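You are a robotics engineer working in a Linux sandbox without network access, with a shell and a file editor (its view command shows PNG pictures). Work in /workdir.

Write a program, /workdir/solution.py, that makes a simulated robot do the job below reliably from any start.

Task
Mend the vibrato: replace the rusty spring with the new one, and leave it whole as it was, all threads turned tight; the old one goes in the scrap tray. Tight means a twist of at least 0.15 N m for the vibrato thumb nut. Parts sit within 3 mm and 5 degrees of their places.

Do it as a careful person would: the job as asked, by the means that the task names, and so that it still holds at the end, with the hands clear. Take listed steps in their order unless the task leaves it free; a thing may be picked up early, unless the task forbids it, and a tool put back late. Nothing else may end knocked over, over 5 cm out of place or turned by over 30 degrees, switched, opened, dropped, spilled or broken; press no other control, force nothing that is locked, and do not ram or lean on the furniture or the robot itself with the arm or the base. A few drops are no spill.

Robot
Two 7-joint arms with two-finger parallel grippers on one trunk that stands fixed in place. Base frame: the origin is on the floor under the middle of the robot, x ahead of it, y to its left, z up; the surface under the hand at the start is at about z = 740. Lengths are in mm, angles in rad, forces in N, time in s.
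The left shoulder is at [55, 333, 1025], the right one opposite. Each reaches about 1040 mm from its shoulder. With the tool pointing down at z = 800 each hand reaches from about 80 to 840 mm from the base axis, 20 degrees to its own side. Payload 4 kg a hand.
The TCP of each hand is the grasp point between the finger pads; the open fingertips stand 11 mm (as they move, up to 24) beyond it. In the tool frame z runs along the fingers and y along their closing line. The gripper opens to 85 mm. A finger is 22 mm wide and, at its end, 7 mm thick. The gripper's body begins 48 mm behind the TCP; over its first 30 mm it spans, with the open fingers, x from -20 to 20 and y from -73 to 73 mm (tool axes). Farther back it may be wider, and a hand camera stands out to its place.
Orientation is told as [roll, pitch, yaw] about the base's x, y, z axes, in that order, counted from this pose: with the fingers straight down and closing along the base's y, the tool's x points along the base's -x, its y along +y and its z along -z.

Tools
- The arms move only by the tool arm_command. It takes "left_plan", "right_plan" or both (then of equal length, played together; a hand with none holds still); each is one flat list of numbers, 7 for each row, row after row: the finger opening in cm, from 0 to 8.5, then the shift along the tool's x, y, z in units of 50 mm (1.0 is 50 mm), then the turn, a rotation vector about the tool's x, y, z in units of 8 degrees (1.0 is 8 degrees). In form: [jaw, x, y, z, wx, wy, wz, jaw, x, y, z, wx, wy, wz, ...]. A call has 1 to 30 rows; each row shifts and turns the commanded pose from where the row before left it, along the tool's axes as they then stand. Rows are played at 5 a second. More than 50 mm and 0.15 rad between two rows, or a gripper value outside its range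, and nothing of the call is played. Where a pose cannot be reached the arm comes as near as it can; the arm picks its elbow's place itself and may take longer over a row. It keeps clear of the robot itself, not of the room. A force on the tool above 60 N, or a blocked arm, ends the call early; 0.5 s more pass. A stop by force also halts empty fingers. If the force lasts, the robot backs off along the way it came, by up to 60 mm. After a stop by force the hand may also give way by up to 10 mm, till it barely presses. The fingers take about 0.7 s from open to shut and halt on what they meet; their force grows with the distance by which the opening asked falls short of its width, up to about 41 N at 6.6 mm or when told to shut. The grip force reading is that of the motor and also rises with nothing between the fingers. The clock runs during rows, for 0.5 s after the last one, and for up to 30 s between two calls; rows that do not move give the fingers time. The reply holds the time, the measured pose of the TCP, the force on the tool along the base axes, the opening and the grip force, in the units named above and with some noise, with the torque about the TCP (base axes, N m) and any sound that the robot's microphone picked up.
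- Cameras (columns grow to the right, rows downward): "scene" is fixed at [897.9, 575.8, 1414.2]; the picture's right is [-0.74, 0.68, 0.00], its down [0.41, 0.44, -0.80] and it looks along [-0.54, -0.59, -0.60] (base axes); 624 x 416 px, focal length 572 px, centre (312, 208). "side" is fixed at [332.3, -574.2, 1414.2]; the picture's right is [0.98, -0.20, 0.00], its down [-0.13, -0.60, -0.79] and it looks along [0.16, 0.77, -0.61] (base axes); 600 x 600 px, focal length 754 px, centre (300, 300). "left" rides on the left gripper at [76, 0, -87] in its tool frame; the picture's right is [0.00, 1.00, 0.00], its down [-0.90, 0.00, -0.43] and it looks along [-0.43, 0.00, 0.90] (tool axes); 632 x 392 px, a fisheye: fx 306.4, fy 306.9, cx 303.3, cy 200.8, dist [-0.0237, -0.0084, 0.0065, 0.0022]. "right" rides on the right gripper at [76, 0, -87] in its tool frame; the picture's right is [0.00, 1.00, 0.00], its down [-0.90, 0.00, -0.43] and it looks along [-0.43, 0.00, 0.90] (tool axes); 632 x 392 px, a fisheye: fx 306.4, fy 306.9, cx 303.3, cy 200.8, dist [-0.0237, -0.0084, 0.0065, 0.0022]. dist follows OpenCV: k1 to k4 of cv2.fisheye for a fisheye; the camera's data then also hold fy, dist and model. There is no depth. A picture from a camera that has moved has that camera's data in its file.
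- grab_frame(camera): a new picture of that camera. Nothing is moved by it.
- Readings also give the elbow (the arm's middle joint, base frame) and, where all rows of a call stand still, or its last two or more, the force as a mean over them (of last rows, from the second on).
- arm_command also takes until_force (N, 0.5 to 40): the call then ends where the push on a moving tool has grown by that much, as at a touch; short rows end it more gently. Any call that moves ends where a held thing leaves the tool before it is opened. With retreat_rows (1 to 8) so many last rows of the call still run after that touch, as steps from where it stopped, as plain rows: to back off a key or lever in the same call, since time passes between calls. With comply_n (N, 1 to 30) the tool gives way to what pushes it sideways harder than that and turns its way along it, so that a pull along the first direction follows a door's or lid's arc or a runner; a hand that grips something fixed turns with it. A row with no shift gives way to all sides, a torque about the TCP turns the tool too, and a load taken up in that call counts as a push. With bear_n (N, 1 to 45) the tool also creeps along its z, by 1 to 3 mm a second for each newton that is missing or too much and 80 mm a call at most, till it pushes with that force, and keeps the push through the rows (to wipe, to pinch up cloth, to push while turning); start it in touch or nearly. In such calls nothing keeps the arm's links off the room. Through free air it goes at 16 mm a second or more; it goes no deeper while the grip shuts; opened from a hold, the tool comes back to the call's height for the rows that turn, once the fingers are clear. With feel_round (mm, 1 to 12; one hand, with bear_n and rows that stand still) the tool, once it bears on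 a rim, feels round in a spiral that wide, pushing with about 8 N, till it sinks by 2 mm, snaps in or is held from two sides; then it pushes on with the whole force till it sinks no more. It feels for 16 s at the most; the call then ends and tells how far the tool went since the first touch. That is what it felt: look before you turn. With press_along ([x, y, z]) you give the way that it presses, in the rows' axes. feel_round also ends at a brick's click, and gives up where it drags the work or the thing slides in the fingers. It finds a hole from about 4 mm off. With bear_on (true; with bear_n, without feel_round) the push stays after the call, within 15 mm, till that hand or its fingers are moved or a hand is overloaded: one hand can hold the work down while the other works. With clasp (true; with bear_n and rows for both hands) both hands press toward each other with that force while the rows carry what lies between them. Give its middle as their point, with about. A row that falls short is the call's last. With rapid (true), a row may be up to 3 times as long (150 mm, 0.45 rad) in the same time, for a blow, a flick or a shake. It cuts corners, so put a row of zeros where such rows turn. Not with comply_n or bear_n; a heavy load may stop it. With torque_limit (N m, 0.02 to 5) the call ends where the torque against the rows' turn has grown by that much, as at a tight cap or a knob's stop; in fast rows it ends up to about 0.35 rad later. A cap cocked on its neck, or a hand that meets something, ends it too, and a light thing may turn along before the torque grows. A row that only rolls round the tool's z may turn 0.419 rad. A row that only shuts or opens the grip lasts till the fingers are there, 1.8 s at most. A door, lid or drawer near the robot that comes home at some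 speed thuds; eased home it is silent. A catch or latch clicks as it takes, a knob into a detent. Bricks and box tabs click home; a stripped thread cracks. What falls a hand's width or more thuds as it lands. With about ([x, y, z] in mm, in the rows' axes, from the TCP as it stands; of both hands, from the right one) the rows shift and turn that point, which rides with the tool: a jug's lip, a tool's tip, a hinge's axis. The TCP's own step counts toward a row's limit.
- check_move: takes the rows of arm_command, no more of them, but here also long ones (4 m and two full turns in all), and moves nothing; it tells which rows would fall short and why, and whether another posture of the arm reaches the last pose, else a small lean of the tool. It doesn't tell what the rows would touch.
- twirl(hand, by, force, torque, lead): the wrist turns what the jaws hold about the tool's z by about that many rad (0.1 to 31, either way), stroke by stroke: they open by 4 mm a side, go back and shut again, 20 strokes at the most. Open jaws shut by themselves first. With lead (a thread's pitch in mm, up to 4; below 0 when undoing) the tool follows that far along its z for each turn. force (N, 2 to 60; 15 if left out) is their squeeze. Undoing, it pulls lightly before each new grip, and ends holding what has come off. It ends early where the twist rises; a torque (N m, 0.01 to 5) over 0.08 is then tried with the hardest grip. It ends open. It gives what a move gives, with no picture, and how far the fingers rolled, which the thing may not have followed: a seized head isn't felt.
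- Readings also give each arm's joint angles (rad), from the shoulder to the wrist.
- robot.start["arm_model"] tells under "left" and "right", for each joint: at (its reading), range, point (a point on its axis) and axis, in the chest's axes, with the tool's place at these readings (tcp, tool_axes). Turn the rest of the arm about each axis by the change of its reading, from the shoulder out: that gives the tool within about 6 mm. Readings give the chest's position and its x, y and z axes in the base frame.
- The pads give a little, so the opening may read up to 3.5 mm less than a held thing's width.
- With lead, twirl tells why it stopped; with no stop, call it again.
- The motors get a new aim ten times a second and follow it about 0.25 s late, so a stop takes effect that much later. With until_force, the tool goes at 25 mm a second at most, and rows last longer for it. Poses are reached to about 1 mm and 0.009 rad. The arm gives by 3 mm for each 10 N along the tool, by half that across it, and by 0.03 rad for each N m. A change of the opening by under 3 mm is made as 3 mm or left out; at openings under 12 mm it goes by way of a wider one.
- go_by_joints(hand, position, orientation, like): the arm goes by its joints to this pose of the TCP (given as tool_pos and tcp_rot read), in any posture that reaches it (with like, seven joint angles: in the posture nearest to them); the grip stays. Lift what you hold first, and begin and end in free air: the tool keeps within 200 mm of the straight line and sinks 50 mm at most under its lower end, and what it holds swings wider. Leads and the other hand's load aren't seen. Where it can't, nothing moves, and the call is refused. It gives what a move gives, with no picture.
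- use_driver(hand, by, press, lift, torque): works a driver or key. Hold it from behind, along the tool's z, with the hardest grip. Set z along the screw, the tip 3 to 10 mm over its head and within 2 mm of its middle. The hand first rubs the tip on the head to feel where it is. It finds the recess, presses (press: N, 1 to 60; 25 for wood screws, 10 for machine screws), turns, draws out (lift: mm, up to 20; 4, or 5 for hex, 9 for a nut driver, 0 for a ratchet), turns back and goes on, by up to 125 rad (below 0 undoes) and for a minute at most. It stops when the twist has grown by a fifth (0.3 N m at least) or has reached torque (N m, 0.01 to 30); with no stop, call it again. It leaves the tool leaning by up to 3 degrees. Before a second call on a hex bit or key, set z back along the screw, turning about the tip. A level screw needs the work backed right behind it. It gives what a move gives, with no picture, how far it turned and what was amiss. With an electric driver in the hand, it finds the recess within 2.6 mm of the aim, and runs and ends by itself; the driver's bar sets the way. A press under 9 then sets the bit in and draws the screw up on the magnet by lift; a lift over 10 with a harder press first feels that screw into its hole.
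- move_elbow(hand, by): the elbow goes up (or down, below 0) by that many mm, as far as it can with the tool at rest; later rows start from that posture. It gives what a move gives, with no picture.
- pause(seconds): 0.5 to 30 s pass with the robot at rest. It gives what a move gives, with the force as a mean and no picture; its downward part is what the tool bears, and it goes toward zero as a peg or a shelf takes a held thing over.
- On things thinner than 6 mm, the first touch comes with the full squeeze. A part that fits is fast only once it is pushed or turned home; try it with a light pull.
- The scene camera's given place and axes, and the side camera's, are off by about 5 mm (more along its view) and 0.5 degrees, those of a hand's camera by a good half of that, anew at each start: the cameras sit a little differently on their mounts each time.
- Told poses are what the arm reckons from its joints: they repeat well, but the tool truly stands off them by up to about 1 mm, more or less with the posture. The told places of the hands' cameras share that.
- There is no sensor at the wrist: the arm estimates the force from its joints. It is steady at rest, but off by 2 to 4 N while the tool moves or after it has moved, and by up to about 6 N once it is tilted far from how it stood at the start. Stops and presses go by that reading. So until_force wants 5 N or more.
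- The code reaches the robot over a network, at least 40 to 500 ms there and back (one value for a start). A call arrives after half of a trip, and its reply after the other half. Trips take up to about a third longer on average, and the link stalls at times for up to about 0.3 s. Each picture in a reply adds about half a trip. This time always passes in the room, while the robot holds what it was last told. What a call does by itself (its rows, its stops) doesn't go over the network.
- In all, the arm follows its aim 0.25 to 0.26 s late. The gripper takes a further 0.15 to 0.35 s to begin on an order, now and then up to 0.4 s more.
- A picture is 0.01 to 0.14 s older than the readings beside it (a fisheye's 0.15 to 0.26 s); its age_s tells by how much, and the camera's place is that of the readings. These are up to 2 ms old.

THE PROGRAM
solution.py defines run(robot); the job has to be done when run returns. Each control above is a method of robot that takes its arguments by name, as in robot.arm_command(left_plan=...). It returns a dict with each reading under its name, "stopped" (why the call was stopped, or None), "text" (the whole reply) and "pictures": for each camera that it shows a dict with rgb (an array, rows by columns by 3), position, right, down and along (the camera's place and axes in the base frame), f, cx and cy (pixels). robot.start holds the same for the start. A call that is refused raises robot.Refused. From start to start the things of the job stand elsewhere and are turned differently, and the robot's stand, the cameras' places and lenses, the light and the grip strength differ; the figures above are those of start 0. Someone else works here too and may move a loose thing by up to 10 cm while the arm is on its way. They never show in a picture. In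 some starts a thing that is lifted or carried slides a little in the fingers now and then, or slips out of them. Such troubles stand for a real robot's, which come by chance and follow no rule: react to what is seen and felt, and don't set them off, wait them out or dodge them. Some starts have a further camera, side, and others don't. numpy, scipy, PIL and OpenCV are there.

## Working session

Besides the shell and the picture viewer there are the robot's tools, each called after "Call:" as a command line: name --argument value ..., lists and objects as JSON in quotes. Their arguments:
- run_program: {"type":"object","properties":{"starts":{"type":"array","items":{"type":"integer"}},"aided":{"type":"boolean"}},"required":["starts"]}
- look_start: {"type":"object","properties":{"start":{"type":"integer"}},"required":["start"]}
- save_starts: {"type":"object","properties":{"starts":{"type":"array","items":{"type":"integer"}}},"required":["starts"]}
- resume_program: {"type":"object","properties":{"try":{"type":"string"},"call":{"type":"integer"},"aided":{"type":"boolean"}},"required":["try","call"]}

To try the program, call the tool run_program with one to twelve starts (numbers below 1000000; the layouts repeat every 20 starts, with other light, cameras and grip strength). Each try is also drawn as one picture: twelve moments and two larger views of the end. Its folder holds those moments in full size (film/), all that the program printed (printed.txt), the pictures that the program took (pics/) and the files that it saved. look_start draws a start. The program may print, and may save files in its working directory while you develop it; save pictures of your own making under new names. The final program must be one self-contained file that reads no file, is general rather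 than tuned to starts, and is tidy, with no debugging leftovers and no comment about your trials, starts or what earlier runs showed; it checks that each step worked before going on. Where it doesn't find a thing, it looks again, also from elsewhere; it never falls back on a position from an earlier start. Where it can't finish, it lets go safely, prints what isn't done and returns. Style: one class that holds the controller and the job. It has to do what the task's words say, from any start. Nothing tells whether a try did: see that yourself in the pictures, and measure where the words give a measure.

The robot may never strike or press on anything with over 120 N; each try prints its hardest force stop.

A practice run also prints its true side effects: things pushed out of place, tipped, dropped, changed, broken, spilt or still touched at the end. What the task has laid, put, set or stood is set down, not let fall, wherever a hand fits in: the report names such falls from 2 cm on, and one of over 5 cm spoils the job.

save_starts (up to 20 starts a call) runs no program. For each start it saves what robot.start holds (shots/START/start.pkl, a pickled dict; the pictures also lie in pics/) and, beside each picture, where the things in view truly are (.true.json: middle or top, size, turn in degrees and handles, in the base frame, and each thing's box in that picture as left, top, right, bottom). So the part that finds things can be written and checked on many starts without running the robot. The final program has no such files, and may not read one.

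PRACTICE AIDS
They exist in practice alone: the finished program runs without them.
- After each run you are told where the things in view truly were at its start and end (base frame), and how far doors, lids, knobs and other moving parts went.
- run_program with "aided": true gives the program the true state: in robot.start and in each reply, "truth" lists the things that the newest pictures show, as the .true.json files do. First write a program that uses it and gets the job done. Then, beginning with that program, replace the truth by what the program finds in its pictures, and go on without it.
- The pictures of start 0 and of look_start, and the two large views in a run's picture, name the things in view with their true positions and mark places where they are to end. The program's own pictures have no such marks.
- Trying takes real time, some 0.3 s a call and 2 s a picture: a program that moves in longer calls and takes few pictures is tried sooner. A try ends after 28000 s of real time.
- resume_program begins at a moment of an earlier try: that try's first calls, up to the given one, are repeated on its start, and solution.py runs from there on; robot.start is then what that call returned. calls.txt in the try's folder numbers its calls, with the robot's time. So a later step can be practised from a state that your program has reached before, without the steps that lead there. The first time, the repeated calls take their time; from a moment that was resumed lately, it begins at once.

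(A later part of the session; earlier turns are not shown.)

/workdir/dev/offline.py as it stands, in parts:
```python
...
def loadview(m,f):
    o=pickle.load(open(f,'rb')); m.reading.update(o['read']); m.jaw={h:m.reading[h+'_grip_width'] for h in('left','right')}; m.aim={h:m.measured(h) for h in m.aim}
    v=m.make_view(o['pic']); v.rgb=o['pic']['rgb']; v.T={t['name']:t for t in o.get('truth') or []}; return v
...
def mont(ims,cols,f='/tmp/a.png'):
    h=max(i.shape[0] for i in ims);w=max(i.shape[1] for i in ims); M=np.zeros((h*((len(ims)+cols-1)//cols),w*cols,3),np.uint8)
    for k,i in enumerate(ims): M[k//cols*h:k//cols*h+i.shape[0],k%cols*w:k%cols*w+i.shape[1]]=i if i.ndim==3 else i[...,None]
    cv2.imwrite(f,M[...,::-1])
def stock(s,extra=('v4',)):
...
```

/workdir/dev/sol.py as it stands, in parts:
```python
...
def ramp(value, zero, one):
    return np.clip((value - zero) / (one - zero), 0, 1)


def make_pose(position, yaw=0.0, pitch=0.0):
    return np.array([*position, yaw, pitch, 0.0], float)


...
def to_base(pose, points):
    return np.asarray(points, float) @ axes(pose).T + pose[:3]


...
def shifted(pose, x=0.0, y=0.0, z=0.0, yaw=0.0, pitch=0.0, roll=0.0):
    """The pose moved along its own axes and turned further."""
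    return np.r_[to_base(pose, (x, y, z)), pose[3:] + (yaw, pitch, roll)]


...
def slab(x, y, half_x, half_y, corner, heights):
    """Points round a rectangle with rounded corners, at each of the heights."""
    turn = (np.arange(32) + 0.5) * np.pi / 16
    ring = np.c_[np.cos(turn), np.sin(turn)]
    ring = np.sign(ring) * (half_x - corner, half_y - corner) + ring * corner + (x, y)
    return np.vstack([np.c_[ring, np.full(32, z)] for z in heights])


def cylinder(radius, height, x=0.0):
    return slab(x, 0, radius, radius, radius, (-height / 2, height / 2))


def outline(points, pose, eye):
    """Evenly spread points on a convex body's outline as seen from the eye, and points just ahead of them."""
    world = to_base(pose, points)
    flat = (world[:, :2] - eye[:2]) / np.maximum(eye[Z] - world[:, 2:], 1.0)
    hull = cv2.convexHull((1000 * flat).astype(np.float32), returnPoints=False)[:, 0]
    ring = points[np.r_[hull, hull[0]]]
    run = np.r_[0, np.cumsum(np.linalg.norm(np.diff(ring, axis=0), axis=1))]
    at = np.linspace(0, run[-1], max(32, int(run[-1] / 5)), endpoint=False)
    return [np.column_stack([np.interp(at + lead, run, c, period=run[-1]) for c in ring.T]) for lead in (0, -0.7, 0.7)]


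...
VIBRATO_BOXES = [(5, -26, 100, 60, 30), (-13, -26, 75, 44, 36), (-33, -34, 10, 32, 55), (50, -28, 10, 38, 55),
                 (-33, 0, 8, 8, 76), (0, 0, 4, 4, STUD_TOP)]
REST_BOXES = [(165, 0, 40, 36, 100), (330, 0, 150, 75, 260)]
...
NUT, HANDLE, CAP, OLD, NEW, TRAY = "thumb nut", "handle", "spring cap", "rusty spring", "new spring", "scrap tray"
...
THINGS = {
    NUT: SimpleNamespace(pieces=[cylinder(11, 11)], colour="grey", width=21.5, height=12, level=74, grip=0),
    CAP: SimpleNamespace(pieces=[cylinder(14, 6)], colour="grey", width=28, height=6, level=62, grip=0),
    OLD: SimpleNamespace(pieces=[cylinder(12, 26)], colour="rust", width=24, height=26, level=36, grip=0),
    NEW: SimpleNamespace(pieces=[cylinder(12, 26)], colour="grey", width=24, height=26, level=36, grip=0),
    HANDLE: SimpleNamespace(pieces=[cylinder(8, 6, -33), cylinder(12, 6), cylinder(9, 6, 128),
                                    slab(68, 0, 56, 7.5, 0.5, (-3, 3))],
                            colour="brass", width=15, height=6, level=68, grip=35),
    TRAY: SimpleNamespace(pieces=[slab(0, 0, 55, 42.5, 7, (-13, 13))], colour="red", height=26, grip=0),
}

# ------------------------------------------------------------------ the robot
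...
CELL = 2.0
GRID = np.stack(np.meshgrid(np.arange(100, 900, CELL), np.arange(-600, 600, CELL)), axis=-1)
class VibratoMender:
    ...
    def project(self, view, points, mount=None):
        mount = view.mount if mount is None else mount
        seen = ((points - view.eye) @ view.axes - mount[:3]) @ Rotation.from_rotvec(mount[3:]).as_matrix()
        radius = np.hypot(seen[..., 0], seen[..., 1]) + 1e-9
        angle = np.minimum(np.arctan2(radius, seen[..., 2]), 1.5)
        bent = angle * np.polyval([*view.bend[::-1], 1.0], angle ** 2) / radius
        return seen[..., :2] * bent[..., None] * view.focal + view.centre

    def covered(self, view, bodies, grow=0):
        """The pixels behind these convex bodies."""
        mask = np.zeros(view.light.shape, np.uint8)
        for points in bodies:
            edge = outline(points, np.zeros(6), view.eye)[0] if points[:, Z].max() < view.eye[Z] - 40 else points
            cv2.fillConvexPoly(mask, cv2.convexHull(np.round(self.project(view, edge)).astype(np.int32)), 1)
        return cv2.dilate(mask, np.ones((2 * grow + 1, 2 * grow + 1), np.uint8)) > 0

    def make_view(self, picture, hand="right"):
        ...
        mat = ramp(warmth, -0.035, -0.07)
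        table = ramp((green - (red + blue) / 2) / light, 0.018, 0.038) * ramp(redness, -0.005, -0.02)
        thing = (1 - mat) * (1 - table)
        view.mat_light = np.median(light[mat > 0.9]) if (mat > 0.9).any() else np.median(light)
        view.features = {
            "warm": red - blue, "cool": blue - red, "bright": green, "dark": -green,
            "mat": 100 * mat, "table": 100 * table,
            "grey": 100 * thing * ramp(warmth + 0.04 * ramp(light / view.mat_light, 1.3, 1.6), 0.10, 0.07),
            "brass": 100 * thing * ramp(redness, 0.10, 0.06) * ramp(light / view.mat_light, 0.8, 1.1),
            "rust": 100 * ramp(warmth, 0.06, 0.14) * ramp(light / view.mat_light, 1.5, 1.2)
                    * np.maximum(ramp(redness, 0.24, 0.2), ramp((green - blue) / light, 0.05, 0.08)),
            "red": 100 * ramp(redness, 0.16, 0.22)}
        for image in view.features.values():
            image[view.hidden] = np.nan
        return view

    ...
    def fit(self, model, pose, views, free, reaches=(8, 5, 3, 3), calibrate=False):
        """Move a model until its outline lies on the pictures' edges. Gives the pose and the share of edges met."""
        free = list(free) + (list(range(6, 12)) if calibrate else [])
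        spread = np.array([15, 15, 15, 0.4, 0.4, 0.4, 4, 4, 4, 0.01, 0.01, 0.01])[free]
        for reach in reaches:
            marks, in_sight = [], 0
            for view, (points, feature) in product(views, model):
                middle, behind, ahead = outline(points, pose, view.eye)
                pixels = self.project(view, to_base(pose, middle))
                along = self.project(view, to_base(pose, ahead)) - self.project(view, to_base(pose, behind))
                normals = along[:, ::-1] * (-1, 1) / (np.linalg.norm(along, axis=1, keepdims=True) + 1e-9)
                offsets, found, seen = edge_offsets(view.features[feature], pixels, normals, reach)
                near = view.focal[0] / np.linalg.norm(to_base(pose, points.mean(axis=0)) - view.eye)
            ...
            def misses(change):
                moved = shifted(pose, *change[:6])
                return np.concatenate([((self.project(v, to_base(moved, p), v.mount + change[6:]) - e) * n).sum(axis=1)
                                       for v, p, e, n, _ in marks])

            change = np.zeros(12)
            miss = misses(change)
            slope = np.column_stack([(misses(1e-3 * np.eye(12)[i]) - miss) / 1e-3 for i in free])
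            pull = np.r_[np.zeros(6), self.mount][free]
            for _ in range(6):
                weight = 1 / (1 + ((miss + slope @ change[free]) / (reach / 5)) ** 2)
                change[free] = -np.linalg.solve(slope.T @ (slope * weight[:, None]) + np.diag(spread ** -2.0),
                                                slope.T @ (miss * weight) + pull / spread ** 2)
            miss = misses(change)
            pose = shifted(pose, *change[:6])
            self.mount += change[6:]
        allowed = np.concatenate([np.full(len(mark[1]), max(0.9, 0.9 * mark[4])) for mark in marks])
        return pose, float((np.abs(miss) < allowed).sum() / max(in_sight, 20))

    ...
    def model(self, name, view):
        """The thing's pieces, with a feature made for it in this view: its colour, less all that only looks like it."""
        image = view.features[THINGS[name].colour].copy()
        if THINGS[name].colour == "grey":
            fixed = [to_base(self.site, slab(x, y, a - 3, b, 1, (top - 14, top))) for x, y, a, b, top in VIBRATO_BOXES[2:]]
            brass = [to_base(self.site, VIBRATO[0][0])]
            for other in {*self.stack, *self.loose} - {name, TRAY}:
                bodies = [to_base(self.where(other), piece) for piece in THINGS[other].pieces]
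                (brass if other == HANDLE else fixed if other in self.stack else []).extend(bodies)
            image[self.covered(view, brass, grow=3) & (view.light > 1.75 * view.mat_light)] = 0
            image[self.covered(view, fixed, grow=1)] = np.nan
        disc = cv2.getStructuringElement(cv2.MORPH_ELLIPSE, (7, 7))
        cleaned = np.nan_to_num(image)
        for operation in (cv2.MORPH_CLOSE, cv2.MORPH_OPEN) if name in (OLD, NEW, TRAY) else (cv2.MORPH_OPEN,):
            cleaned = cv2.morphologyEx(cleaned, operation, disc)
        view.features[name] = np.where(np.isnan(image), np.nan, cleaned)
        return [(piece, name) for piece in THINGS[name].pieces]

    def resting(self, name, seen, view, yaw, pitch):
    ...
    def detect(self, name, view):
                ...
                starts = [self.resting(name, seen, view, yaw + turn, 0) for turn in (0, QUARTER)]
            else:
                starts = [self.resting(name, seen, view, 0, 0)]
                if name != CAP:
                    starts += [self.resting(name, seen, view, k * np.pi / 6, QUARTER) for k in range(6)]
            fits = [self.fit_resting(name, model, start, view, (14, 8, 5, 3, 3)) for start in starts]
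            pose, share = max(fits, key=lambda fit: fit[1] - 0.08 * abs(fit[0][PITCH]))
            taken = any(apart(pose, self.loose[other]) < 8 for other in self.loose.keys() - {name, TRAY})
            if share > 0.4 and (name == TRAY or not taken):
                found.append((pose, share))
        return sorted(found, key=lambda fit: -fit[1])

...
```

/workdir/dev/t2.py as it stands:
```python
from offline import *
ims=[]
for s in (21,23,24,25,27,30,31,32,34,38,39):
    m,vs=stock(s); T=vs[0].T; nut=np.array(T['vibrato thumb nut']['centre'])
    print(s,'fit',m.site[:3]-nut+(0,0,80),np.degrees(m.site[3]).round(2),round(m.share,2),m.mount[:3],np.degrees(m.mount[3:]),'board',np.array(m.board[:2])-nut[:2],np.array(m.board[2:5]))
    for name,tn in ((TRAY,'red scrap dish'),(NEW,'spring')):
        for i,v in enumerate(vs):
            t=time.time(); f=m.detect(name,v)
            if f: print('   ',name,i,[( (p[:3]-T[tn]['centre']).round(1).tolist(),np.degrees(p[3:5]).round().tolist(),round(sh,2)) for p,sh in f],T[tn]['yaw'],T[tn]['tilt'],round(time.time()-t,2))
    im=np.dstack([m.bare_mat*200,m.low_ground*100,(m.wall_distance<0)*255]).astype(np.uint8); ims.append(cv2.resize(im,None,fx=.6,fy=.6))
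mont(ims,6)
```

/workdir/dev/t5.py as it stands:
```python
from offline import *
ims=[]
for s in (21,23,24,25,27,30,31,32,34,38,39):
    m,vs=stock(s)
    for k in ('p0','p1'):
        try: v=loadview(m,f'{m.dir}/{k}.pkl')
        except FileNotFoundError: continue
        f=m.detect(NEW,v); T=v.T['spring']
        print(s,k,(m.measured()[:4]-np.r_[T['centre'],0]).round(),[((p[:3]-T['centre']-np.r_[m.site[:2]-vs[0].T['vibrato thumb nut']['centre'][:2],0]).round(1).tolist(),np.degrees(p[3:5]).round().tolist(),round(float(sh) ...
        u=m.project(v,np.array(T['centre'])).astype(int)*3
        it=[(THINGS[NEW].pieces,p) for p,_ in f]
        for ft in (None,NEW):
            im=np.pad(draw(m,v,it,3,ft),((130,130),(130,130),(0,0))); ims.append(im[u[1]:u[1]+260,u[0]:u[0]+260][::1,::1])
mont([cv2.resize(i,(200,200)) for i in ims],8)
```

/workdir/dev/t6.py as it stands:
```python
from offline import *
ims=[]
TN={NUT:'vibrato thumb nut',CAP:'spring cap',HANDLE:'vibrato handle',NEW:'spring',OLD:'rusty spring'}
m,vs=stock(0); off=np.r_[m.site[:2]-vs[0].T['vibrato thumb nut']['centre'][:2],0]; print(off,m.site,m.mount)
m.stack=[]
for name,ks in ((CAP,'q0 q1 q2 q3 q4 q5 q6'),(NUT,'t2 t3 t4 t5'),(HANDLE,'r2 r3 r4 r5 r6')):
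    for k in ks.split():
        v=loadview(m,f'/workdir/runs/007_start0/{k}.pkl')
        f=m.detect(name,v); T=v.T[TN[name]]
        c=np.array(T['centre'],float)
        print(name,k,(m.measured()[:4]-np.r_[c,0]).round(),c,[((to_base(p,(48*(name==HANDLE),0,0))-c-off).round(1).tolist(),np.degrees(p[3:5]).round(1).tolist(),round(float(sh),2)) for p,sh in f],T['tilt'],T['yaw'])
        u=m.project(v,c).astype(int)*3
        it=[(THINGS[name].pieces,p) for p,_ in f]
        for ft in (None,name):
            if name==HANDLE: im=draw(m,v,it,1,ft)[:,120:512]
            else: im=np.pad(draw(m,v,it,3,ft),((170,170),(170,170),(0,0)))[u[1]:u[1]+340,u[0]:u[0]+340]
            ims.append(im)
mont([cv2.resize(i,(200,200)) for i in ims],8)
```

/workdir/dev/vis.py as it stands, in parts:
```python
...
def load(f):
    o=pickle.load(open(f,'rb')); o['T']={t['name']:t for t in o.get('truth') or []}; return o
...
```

View /tmp/a.png

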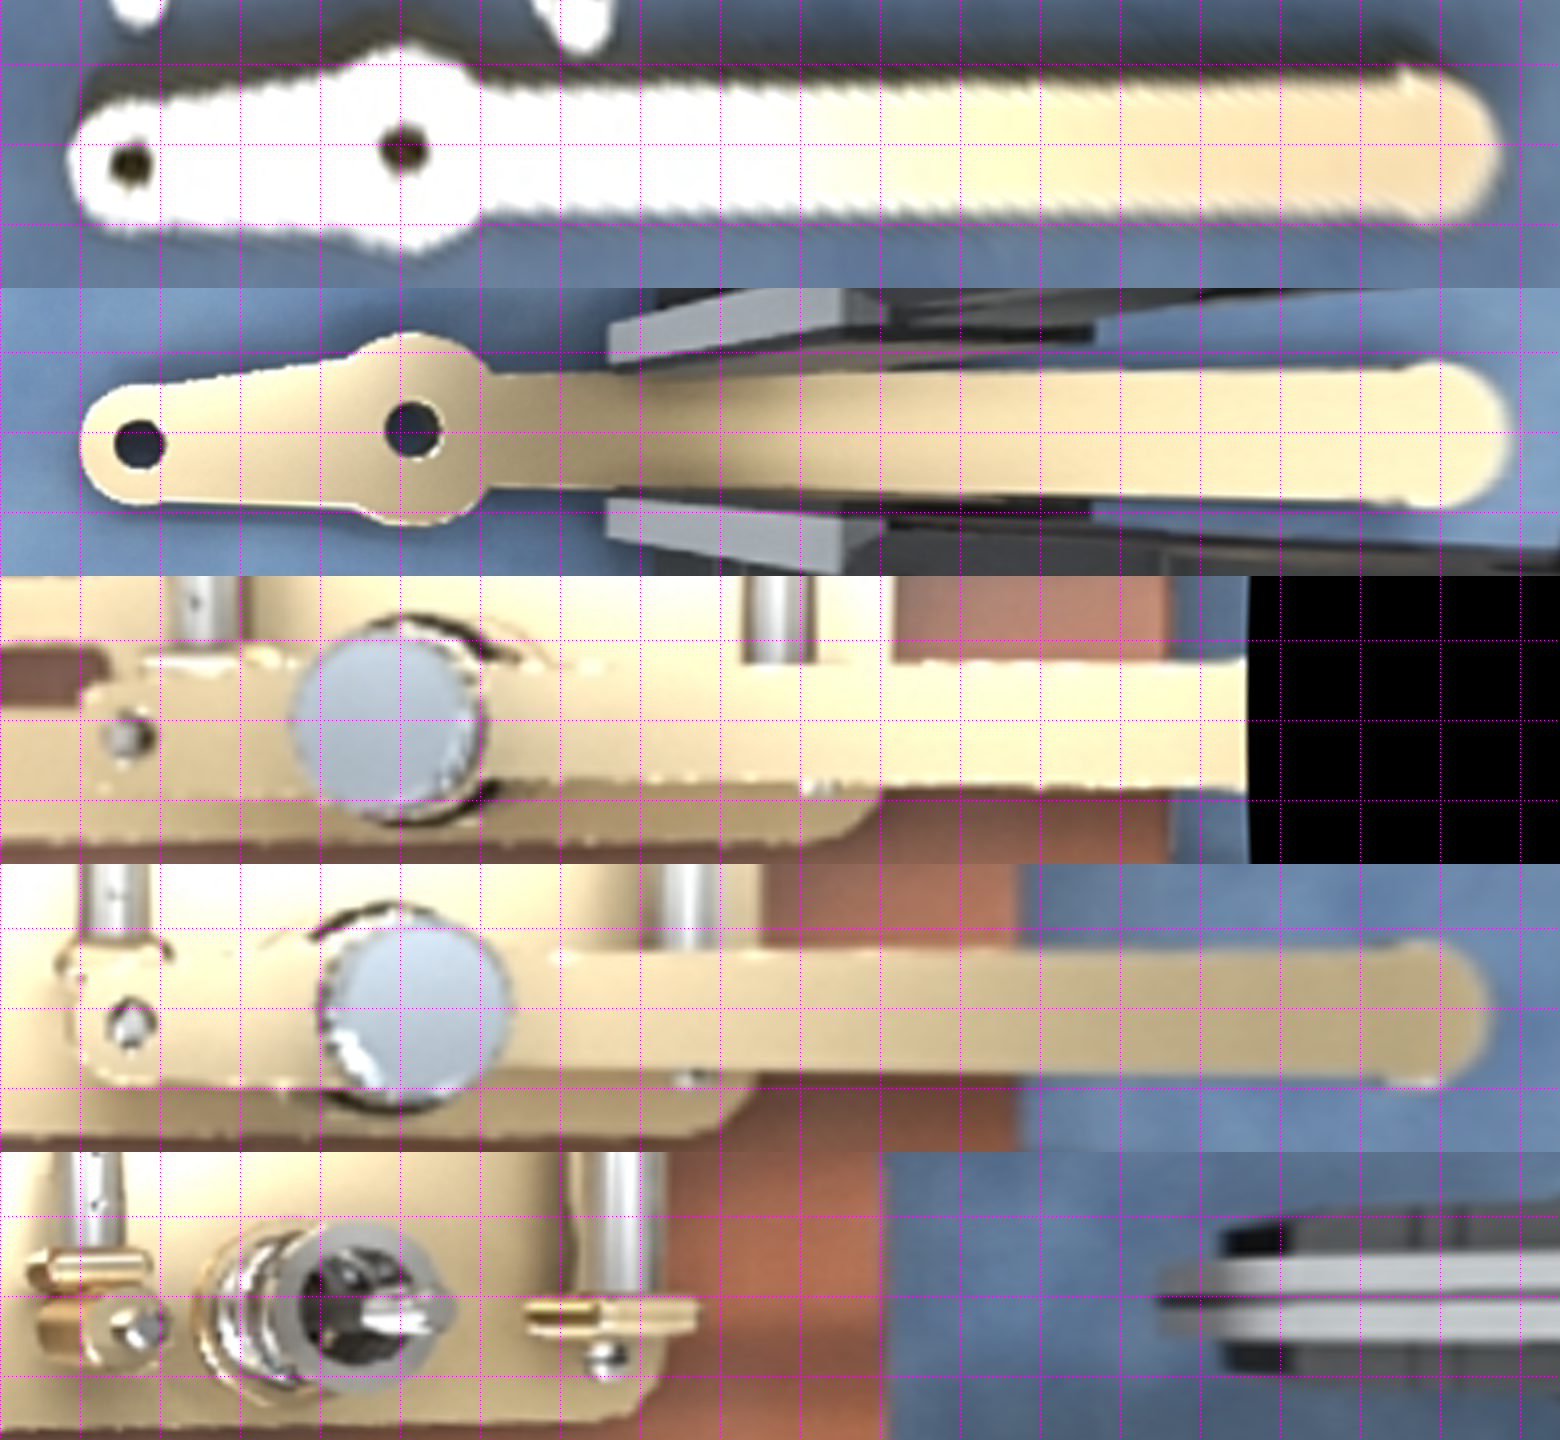

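```bash
cd /workdir/dev; python - <<'E'
s=open('sol.py').read()
def rep(a,b,n=1):
    global s
    assert s.count(a)>=1,a
    s=s.replace(a,b)
rep('''def cylinder(radius, height, x=0.0):
    return slab(x, 0, radius, radius, radius, (-height / 2, height / 2))
''','''def cylinder(radius, height, x=0.0, y=0.0):
    return slab(x, y, radius, radius, radius, (-height / 2, height / 2))


def arcs(z, *parts):
    """A flat ring of points through arcs, each given as x, y, radius, first and last angle in degrees."""
    return np.array([(x + radius * np.cos(turn), y + radius * np.sin(turn), z)
                     for x, y, radius, *ends in parts for turn in np.radians(np.linspace(*ends, 12))])
''')
rep('''    """Evenly spread points on a convex body's outline as seen from the eye, and points just ahead of them."""
    world = to_base(pose, points)
    flat = (world[:, :2] - eye[:2]) / np.maximum(eye[Z] - world[:, 2:], 1.0)
    hull = cv2.convexHull((1000 * flat).astype(np.float32), returnPoints=False)[:, 0]
    ring = points[np.r_[hull, hull[0]]]
''','''    """Points along the outline of a flat ring or a convex body as the eye sees it; those just behind; just ahead."""
    if np.ptp(points[:, Z]) > 0:
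        world = to_base(pose, points)
        flat = (world[:, :2] - eye[:2]) / np.maximum(eye[Z] - world[:, 2:], 1.0)
        points = points[cv2.convexHull((1000 * flat).astype(np.float32), returnPoints=False)[:, 0]]
    ring = np.vstack([points, points[0]])
''')
rep('''(-33, 0, 8, 8, 76)''','''(-34, 1, 8, 8, 76)''')
rep('''    CAP: SimpleNamespace(pieces=[cylinder(14, 6)], colour="grey"''','''    CAP: SimpleNamespace(pieces=[cylinder(14, 5.5)], colour="black"''')
rep('''    HANDLE: SimpleNamespace(pieces=[cylinder(8, 6, -33), cylinder(12, 6), cylinder(9, 6, 128),
                                    slab(68, 0, 56, 7.5, 0.5, (-3, 3))],
                            colour="brass", width=15, height=6, level=68, grip=35),
    TRAY: SimpleNamespace(pieces=[slab(0, 0, 55, 42.5, 7, (-13, 13))], colour="red", height=26, grip=0),
}
''','''    HANDLE: SimpleNamespace(pieces=[slab(-21, 1, 20.5, 9, 7, (-3, 3)), cylinder(12, 6), slab(73, 0, 64, 8, 7, (-3, 3))],
                            colour="brass", width=15, height=6, level=68, grip=35),
    TRAY: SimpleNamespace(pieces=[slab(0, 0, 55, 42.5, 7, (-13, 13))], colour="red", height=26, grip=0),
}
HANDLE_FACE = arcs(3, (128, 0, 9, -114, 114), (0, 0, 12, 36, 127), (-34, 2, 7.5, 92, 268), (0, 0, 12, 228, 324))
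''')
rep('''            "brass": 100''','''            "black": 100 * ramp(np.max([red, green, blue], axis=0) / view.mat_light, 0.29, 0.17) * ramp(warmth, 0.12, 0.06),
            "brass": 100''')
rep('''        return [(piece, name) for piece in THINGS[name].pieces]
''','''        return [(HANDLE_FACE if name == HANDLE else THINGS[name].pieces[0], name)]
''')
rep('''        free = list(free) + (list(range(6, 12)) if calibrate else [])
        spread = np.array([15, 15, 15, 0.4, 0.4, 0.4, 4, 4, 4, 0.01, 0.01, 0.01])[free]
''','''        free = [*free, *(range(6, 12) if calibrate else ()), 12]
        spread = np.array([15, 15, 15, 0.4, 0.4, 0.4, 4, 4, 4, 0.01, 0.01, 0.01, 0.4])[free]
''')
rep('''                moved = shifted(pose, *change[:6])
                return np.concatenate([((self.project(v, to_base(moved, p), v.mount + change[6:]) - e) * n).sum(axis=1)
                                       for v, p, e, n, _ in marks])

            change = np.zeros(12)
            miss = misses(change)
            slope = np.column_stack([(misses(1e-3 * np.eye(12)[i]) - miss) / 1e-3 for i in free])
            pull = np.r_[np.zeros(6), self.mount][free]
''','''                moved, blur = shifted(pose, *change[:6]), np.clip(change[12], -1.5, 1.5)
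                return np.concatenate([((self.project(v, to_base(moved, p), v.mount + change[6:12]) - e) * n).sum(axis=1)
                                       for v, p, e, n, _ in marks]) + blur

            change = np.zeros(13)
            miss = misses(change)
            slope = np.column_stack([(misses(1e-3 * np.eye(13)[i]) - miss) / 1e-3 for i in free])
            pull = np.r_[np.zeros(6), self.mount, 0][free]
''')
rep('''            self.mount += change[6:]
        allowed = np.concatenate([np.full(len(mark[1]), max(0.9, 0.9 * mark[4])) for mark in marks])
''','''            self.mount += change[6:12]
        allowed = np.concatenate([np.full(len(mark[1]), max(1.1, 0.9 * mark[4])) for mark in marks])
''')
rep('''            if share > 0.4 and (name == TRAY or not taken):
''','''            in_sight = ~view.hidden[self.covered(view, [to_base(pose, piece) for piece in thing.pieces])]
            if share > 0.4 and in_sight.sum() > 0.75 * len(in_sight) and (name == TRAY or not taken):
''')
open('sol.py','w').write(s)
E
python t6.py; python t5.py;  python t2.py | grep -v tray | cut -c1-230 | sed 's/np.float32//g'
```

```text
[-0.74 -0.23  0.  ] [419.26 154.77 753.     1.57   0.     0.  ] [ 2.91  2.15  1.43  0.01 -0.   -0.  ]
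spring cap q0 [ -0.  -1. 114.   2.] [550. 197. 756.] [([-0.9, 0.2, 0.0], [0.0, 0.0], 1.0)] 0 -91.0
spring cap q1 [ 0.  0. 54.  2.] [550. 197. 756.] [([-0.8, 0.4, 0.0], [0.0, 0.0], 1.0)] 0 -91.0
spring cap q2 [-0.  0. 20.  2.] [550. 197. 757.] [([-0.3, 1.4, -1.0], [0.0, 0.0], 0.75)] 1 -91.0
spring cap q3 [ 0.  0. 20.  2.] [549. 196. 859.] [] 1 -91.0
spring cap q4 [-0.  0. 20.  2.] [420. 156. 843.] [] 1 -91.0
spring cap q5 [ 1.  0. 20.  2.] [419. 156. 818.] [] 1 -91.0
spring cap q6 [ 0.  1. 62.  2.] [420. 156. 818.] [([1.2, 14.0, -26.0], [0.0, 0.0], 0.62)] 0 -91.0
thumb nut t2 [-0.  0. 19.  2.] [544. 116. 759.] [] 0 158.0
thumb nut t3 [-0. -1. 19.  2.] [544. 117. 861.] [] 0 158.0
thumb nut t4 [ 0. -0. 18.  0.] [419. 156. 848.] [] 0 68.0
thumb nut t5 [ 2. -1. 19. -0.] [418. 156. 839.] [] 0 68.0
handle r2 [  1. -12.  22.   2.] [323. 203. 756.] [([0.2, 1.3, 0.0], [90.2, 0.0], 1.0)] 0 -90.0
handle r3 [  1. -12.  22.   2.] [323. 203. 858.] [([11.3, 168.0, -102.0], [90.2, 0.0], 0.41)] 0 -90.0
handle r4 [  0. -12.  22.   2.] [420. 203. 841.] [] 0 -90.0
handle r5 [  0. -13.  22.   2.] [419. 204. 824.] [] 0 -90.0
handle r6 [  1. -14.  56.   2.] [419. 204. 824.] [] 0 -90.0
21 p0 [ -0.  -0. 134.   2.] [([0.8, -0.0, 0.0], [0.0, 0.0], 1.0), ([71.1, -34.8, 0.0], [0.0, 0.0], 0.42)] 0 97.0
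21 p1 [-0. -0. 64.  2.] [([0.5, 0.8, 0.0], [0.0, 0.0], 0.97)] 0 97.0
23 p0 [  0.   0. 147.   3.] [([-329.7, 79.5, 14.0], [0.0, 0.0], 0.45), ([-1.2, 1.6, 1.0], [0.0, 0.0], 0.41)] 90 -86.0
23 p1 [-0.  0. 78.  3.] [([-1.1, -0.5, 0.0], [-1.0, 90.0], 0.53)] 90 -86.0
24 p0 [ -1.  -0. 134.   2.] [([-0.3, 0.4, 0.0], [0.0, 0.0], 1.0)] 0 -172.0
24 p1 [ 0. -0. 64.  2.] [([-0.1, 0.8, 0.0], [0.0, 0.0], 1.0)] 0 -172.0
25 p0 [  0.  -1. 148.  -3.] [([-0.7, -0.5, 0.0], [0.0, 0.0], 0.72), ([-353.6, 8.4, -1.0], [-90.0, 90.0], 0.45)] 0 118.0
25 p1 [-0. -0. 77. -3.] [([-1.8, -0.5, 0.0], [0.0, 0.0], 0.78)] 0 118.0
27 p0 [ -1.  -0. 134.   2.] [([-0.3, 0.4, 0.0], [0.0, 0.0], 0.94), ([-1.5, 278.2, 35.0], [-19.0, 90.0], 0.45)] 0 -146.0
27 p1 [-0. -0. 64.  2.] [([-0.4, 0.8, 0.0], [0.0, 0.0], 0.91), ([0.3, 215.7, -1.0], [-8.0, 90.0], 0.45)] 0 -146.0
30 p0 [  0.   0. 134.   2.] [([-0.3, 0.6, 0.0], [0.0, 0.0], 1.0), ([-20.0, 333.8, -1.0], [184.0, 90.0], 0.55)] 0 98.0
30 p1 [ 0. -0. 64.  2.] [([-0.5, 0.6, 0.0], [0.0, 0.0], 1.0), ([7.7, 209.2, -1.0], [159.0, 90.0], 0.45)] 0 98.0
31 p0 [ -0.   0. 134.   2.] [([0.8, 0.3, 0.0], [0.0, 0.0], 0.72)] 0 -179.0
31 p1 [18. 56. 63.  2.] [([1.7, 5.2, 0.0], [0.0, 0.0], 1.0), ([21.7, 253.5, -1.0], [165.0, 90.0], 0.45)] 0 171.0
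32 p0 [ -1.  -0. 134.   2.] [([-0.1, 0.4, 0.0], [0.0, 0.0], 1.0)] 0 -144.0
32 p1 [-0. -0. 63.  2.] [([0.0, 0.9, 0.0], [0.0, 0.0], 1.0)] 0 -144.0
34 p0 [ -1.  -0. 134.   2.] [([-0.3, -0.2, 0.0], [0.0, 0.0], 0.78)] 0 123.0
34 p1 [-1.  0. 64.  2.] [([-0.4, 0.5, 0.0], [0.0, 0.0], 0.91)] 0 123.0
38 p0 [ -0.  -0. 147.  -3.] [([0.2, 0.2, 0.0], [0.0, 0.0], 0.72), ([-368.2, -14.6, -1.0], [109.0, 90.0], 0.45)] 0 150.0
38 p1 [ 0. -0. 77. -3.] [([-0.7, -0.1, 0.0], [0.0, 0.0], 0.78)] 0 150.0
39 p0 [ -0.  -0. 134.   2.] [([0.5, 0.4, 0.0], [0.0, 0.0], 0.84), ([5.3, 331.5, -1.0], [-43.0, 90.0], 0.5)] 0 -123.0
39 p1 [-1.  0. 64.  2.] [([0.5, 0.5, 0.0], [0.0, 0.0], 0.91)] 0 -123.0
21 fit [1.06 0.68 0.  ] 89.29 0.89 [ 0.08 -1.88 -2.02] [-0.08 -0.14  0.7 ] board [ 8.64 31.  ] [  1.56 305.63 147.63]
    new spring 0 [([-0.7, 0.9, 0.0], [0.0, 0.0], (1.0))] 97.0 0 0.11
    new spring 1 [([-0.8, 1.0, 0.0], [0.0, 0.0], (0.97))] 97.0 0 0.14
    new spring 2 [([-0.7, 0.5, 0.0], [0.0, 0.0], (1.0))] 97.0 0 0.14
    new spring 4 [([1.4, 1.2, 0.0], [0.0, 0.0], (1.0)), ([-8.3, 409.9, 0.0], [0.0, 0.0], (0.5))] 97.0 0 0.31
23 fit [0.32 1.98 0.  ] 89.67 0.91 [ 0.79 -0.58  4.38] [ 0.2  -0.01 -0.15] board [ 7. 33.] [  0. 147. 306.]
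    new spring 3 [([96.8, 341.6, 0.0], [25.0, 90.0], (0.66))] -86.0 90 0.14
    new spring 4 [([0.5, -1.0, 1.0], [0.0, 0.0], (0.41))] -86.0 90 0.1
24 fit [-0.46 -1.35  0.  ] 90.64 0.92 [-1.46  1.04  4.56] [-0.14  0.05 -0.79] board [ 5.25 28.33] [  0.01 148.11 306.84]
    new spring 0 [([1.6, -0.8, 0.0], [0.0, 0.0], (0.96))] -172.0 0 0.11
    new spring 2 [([1.5, -1.0, 0.0], [0.0, 0.0], (1.0))] -172.0 0 0.1
    new spring 4 [([0.0, -0.4, 0.0], [0.0, 0.0], (1.0))] -172.0 0 0.06
25 fit [0.35 1.02 0.  ] 91.08 0.89 [-1.32 -0.66 -2.86] [-0.21  0.39 -0.88] board [ 4.98 30.14] [  0.02 147.44 304.71]
    new spring 1 [([-162.2, -225.4, -1.0], [-25.0, 90.0], (0.5)), ([75.2, 304.0, 0.0], [0.0, 0.0], (0.42))] 118.0 0 0.11
    new spring 3 [([76.6, 306.6, -1.0], [28.0, 90.0], (0.75)), ([-143.9, 589.5, -1.0], [-25.0, 90.0], (0.55))] 118.0 0 0.12
    new spring 4 [([2.1, 3.9, 0.0], [0.0, 0.0], (0.72)), ([-131.0, 457.1, 12.0], [-23.0, 90.0], (0.5))] 118.0 0 0.12
27 fit [ 0.99 -0.48  0.  ] 91.11 0.89 [-1.82  0.15 -2.03] [ 0.1   0.78 -0.86] board [ 5.88 29.86] [  0.02 148.87 307.53]
    new spring 0 [([5.8, -0.3, 0.0], [0.0, 0.0], (0.84))] -146.0 0 0.26
    new spring 1 [([6.1, -0.7, 0.0], [0.0, 0.0], (0.96)), ([-36.5, -158.2, -14.0], [-23.0, 90.0], (0.5))] -146.0 0 0.18
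    new spring 2 [([5.6, -2.3, 0.0], [0.0, 0.0], (0.78))] -146.0 0 0.11
    new spring 3 [([-66.4, 634.4, -14.0], [28.0, 90.0], (0.55)), ([-24.8, 635.7, -14.0], [-25.0, 90.0], (0.5))] -146.0 0 0.14
    new spring 4 [([2.9, -0.2, 0.0], [0.0, 0.0], (0.66)), ([-55.3, 510.3, 0.0], [0.0, 0.0], (0.45))] -146.0 0 0.09
30 fit [ 0.06 -0.98  0.  ] 90.31 0.92 [-1.38  2.   -1.26] [-0.27  0.04 -0.29] board [ 5.93 29.38] [  0.01 147.58 306.2 ]
    new spring 0 [([-0.1, -1.0, 0.0], [0.0, 0.0], (1.0))] 98.0 0 0.06
    new spring 1 [([-0.2, -1.5, 0.0], [0.0, 0.0], (1.0)), ([78.1, -386.8, -14.0], [-24.0, 90.0], (0.5))] 98.0 0 0.1
    new spring 2 [([-0.0, -1.1, 0.0], [0.0, 0.0], (1.0))] 98.0 0 0.1
    new spring 3 [([-0.2, -1.3, 0.0], [0.0, 0.0], (1.0))] 98.0 0 0.06
31 fit [-1.    0.92  0.  ] 89.75 0.91 [-2.97  1.38 -6.06] [0.27 0.1  0.19] board [ 5. 32.] [  1.57 307.   147.  ]
    new spring 0 [([-2.2, 1.2, 0.0], [0.0, 0.0], (0.92))] -179.0 0 0.07
    new spring 1 [([-1.2, 1.0, 0.0], [0.0, 0.0], (0.84))] -179.0 0 0.09
    new spring 2 [([-1.6, 0.7, 0.0], [0.0, 0.0], (0.7))] -179.0 0 0.11
    new spring 3 [([-1.6, 0.7, 0.0], [0.0, 0.0], (0.84))] -179.0 0 0.06
    new spring 4 [([-0.5, 0.3, 0.0], [0.0, 0.0], (0.88))] -179.0 0 0.07
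32 fit [ 0.72 -1.38  0.  ] 90.48 0.92 [-0.17  2.64  6.59] [ 0.29  0.24 -0.5 ] board [ 6.36 29.  ] [  0.01 147.46 306.94]
    new spring 3 [([1.8, 0.1, 0.0], [0.0, 0.0], (0.84))] -144.0 0 0.16
    new spring 4 [([0.0, -0.1, 0.0], [0.0, 0.0], (0.81))] -144.0 0 0.16
34 fit [-0.27  0.6   0.  ] 90.14 0.89 [ 0.34 -1.45 -2.53] [ 0.24  0.35 -0.29] board [ 6. 30.] [  1.57 305.   146.  ]
    new spring 0 [([-0.2, 1.8, 0.0], [0.0, 0.0], (0.81)), ([228.6, 244.0, -14.0], [82.0, 90.0], (0.5))] 123.0 0 0.42
    new spring 1 [([0.3, 0.8, 0.0], [0.0, 0.0], (0.88))] 123.0 0 0.18
    new spring 2 [([-0.3, -0.3, 0.0], [0.0, 0.0], (0.94))] 123.0 0 0.18
    new spring 4 [([1.0, 2.7, 0.0], [0.0, 0.0], (0.66))] 123.0 0 0.29
38 fit [-1.14  1.21  0.  ] 90.18 0.9 [ 0.9  -0.56 -2.86] [-0.01  0.05  0.1 ] board [ 5. 31.] [  1.57 306.   147.  ]
    new spring 1 [([66.2, 281.3, 0.0], [0.0, 0.0], (0.5)), ([-113.4, -239.1, -1.0], [27.0, 90.0], (0.5))] 150.0 0 0.15
    new spring 2 [([-377.9, 572.1, -1.0], [1.0, 90.0], (0.68))] 150.0 0 0.17
    new spring 3 [([68.4, 284.3, -1.0], [208.0, 90.0], (0.81)), ([-132.7, 561.9, -1.0], [-27.0, 90.0], (0.55)), ([-178.8, 563.7, -1.0], [29.0, 90.0], (0.45))] 150.0 0 0.16
    new spring 4 [([0.2, 2.0, 0.0], [0.0, 0.0], (0.75)), ([-122.1, 436.5, 12.0], [-27.0, 90.0], (0.5))] 150.0 0 0.08
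39 fit [-1.25 -1.02  0.  ] 90.04 0.91 [-1.8   1.39 -3.46] [-0.11  0.43  0.22] board [ 5. 30.] [  1.57 307.   147.  ]
    new spring 0 [([66.4, -229.4, -14.0], [83.0, 90.0], (0.8)), ([115.2, 107.0, -13.0], [0.0, 0.0], (0.66))] -123.0 0 0.16
    new spring 1 [([-0.4, -0.8, 0.0], [0.0, 0.0], (0.91)), ([-135.1, -304.9, -14.0], [-25.0, 90.0], (0.5))] -123.0 0 0.15
    new spring 3 [([-2.0, -0.3, 0.0], [0.0, 0.0], (0.91)), ([-107.7, 477.5, -14.0], [-25.0, 90.0], (0.45))] -123.0 0 0.11
    new spring 4 [([-1.5, -1.1, 0.0], [0.0, 0.0], (0.84)), ([-138.5, 349.8, -1.0], [28.0, 90.0], (0.55))] -123.0 0 0.14
```

```bash
cd /workdir/dev; cat > t9.py <<'E'
from offline import *
ims=[]
for s in (21,23,24,25,27,30,31,32,34,38,39):
    m,vs=stock(s); T=vs[0].T
    im=np.dstack([(m.wall_distance<0)*160,m.low_ground*130,m.bare_mat*255]).astype(np.uint8)
    L=T['vibrato leaflet']; p=to_base(make_pose(L['centre'],np.radians(L['yaw'])),slab(0,0,210,96,1,(0,)))
    cv2.polylines(im,[((p[:,:2]-GRID[0,0])/CELL).astype(np.int32)],True,(255,255,255),2)
    cv2.circle(im,tuple(((np.array(T['spring']['centre'][:2])-GRID[0,0])/CELL).astype(int)),7,(255,255,0),2)
    ims.append(cv2.resize(im,None,fx=.6,fy=.6,interpolation=cv2.INTER_AREA))
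m,vs=stock(23)
for k in ('p0','p1','y0','y1'):
    v=loadview(m,f'{m.dir}/{k}.pkl'); u=m.project(v,np.array(v.T['spring']['centre'])).astype(int)
    ims.append(cv2.resize(v.rgb[u[1]-40:u[1]+40,u[0]-40:u[0]+40],(240,240),interpolation=cv2.INTER_CUBIC))
    if k=='p1':
        r=v.rgb[u[1],u[0]-34:u[0]+34:2].astype(float); L=r.sum(1)+30; print(L/v.mat_light); print(((r[:,1]-(r[:,0]+r[:,2])/2)/L*100).round()); print(((r[:,0]-r[:,1])/L*100).round())
mont(ims,6)
E
python t9.py
```

```text
[1.02 0.99 0.95 0.94 0.91 0.8  0.51 0.58 0.62 0.7  0.72 0.47 0.34 0.54 0.87 1.31 1.42 1.42 1.71 1.84 1.52 0.84 0.59 0.74 0.87 0.78 0.74 0.73 0.74 0.77 0.82 0.84 0.87
 0.89]
[ 7.  6.  6.  5.  6.  4.  5.  3.  2.  1.  1.  3.  4.  2.  1.  0.  0. -0.  0.  0. -0. -1.  2.  2.  4.  5.  5.  6.  5.  6.  6.  5.  5.  6.]
[-6. -5. -5. -4. -5. -2. -0.  0.  1.  1.  0.  0. -1.  1.  1.  2.  2.  3.  1.  1.  1.  3.  0.  1. -2. -4. -4. -5. -4. -4. -5. -4. -4. -5.]
```

View /tmp/a.png

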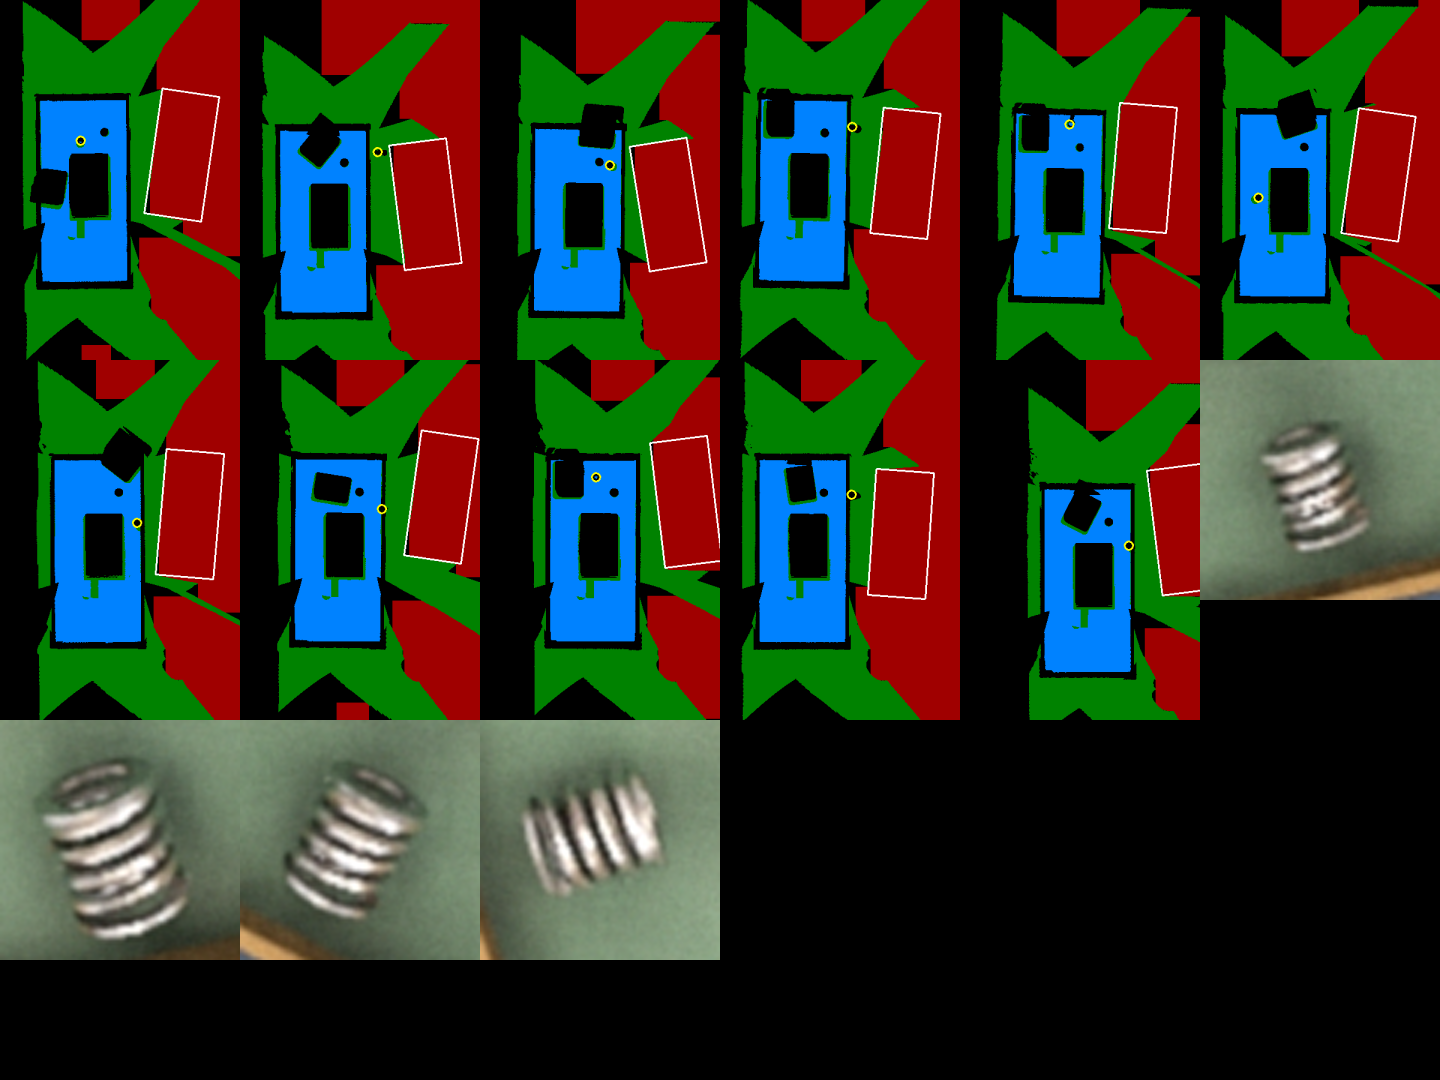

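```bash
cd /workdir; df -h . | tail -1; ls runs/009_start21/pics | head -5; grep -n -i "pull\|until_force" dev/e[3-6].py | cut -c1-200; for r in 004 005 006 007 008; do echo == $r; grep -n -i "pull\|free\|engag" runs/${r}_start0/printed.txt | head -8 | cut -c1-250; done; grep "go l" runs/005_start0/printed.txt | tail -2 | cut -c1-250; python - <<'E'
import pickle
o=pickle.load(open('/workdir/runs/007_start0/q0.pkl','rb'))['read']; print(o['left_joint angles'],o['left_tool_pos'],o['left_tcp_rot'])
E
```

```text
/dev/vda        252G  2.1G   80G   3% /
000_left.json
000_left.png
000_right.json
000_right.png
000_scene.json
dev/e4.py:14:    b.go('left',tcp+[0,0,5],step=1.5,until_force=5); b.z('left',b.cmd['left'][0][2]-.5,still=2); b.snap('left','l1'); b.snap('side','s0')
dev/e4.py:27:    b.go(h,P(125,-40,890)); b.z(h,790); b.z(h,770,step=2,until_force=5); b.grip(h,40); b.z(h,890,still=1); b.snap(h,'m1');b.tell('vibrato thumb nut')
dev/e4.py:31:    b.z(h,880); b.go(h,P(-95,35,880),still=1); b.snap(h,'h4'); b.z(h,790); b.z(h,770,step=2,until_force=5); b.grip(h,28); b.z(h,880,still=1); b.snap(h,'h5'); b.tell('vibrato handle')
dev/e4.py:34:    b.go(h,P(130,40,880),still=1); b.snap(h,'c3'); b.z(h,790); b.z(h,770,step=2,until_force=5); b.grip(h,42); b.z(h,880,still=1); b.snap(h,'c4'); b.tell('spring cap')
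dev/e4.py:38:    b.go(h,[tr[0],tr[1],885],still=1); b.snap(h,'o3'); b.z(h,800); b.z(h,780,step=2,until_force=5); b.grip(h,36); b.z(h,880,still=1); b.snap(h,'o4'); b.tell('rusty spring')
dev/e5.py:10:    b.z(h,832,step=5); b.z(h,815,step=1.5,until_force=5); b.snap(h,'p5'); b.tell('spring'); b.grip(h,36); b.z(h,880,still=1); b.snap(h,'p6'); b.tell('spring','spring vibrato')
dev/e5.py:14:    b.z(h,834,step=1.5,until_force=6); b.snap(h,'q5'); b.tell('spring cap'); b.grip(h,42); b.z(h,880,still=1); b.snap(h,'q6'); b.tell('spring cap','spring vibrato')
dev/e5.py:18:    b.z(h,840,step=1.5,until_force=6); b.snap(h,'r5'); b.tell('vibrato handle'); b.grip(h,28); b.z(h,880,still=1); b.snap(h,'r6'); b.tell('vibrato handle','spring vibrato')
dev/e5.py:22:    b.z(h,850,step=1,until_force=5); b.snap(h,'t5'); b.tell('vibrato thumb nut')
== 004
== 005
== 006
== 007
== 008
go l t 24.6 [420.4, 305.9, 818.6] [420.  305.7 820.3] [-0.003, 1.131, 1.567] F [0.9, 1.3, -5.7] M [-0.18, -0.01, -0.13] w 0.0 30.1 q7 1.801 stopped in row 10 (left hand): the force on the tool changed by as much as was asked; the  []
go l t 25.9 [420.4, 306.0, 818.0] [420.  305.7 818.1] [-0.001, 1.131, 1.567] F [1.7, 0.6, -5.7] M [-0.15, 0.05, -0.19] w 0.0 31.3 q7 1.801  []
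[-1.276, 1.47, -1.147, 1.831, 0.25, 0.932, 1.805] [420.2, 305.8, 815.0] [-0.003, 1.133, 1.567]
```

```bash
cd /workdir; cat dev/e6.py | cut -c1-220 | head -70
```

```text
def run(robot):
    b=B(robot); T=b.truth; h='right'
    b.jaw[h]=32
    for i in range(3):
        o=b.note(robot.twirl(hand=h,by=12,force=20,lead=1.0,torque=0.25)); b.show(h,'twirl',o); print(o['stopped']); print(o['text'][:300]); print(o['text'][-200:])
        b.snap(h,f'w{i}'); print(T['vibrato thumb nut']); b.tell('vibrato handle','spring vibrato')
    b.cmd[h]=b.pose(h); b.cmd['left']=b.pose('left'); b.jaw['left']=0
    b.z(h,900)
    p=b.cmd['left'][0]
    b.go('left',p+[0,0,-8]); b.go('left',p+[0,60,0]); b.go('left',p+[0,80,80])
    b.snap(h,'x0'); print(T)
```

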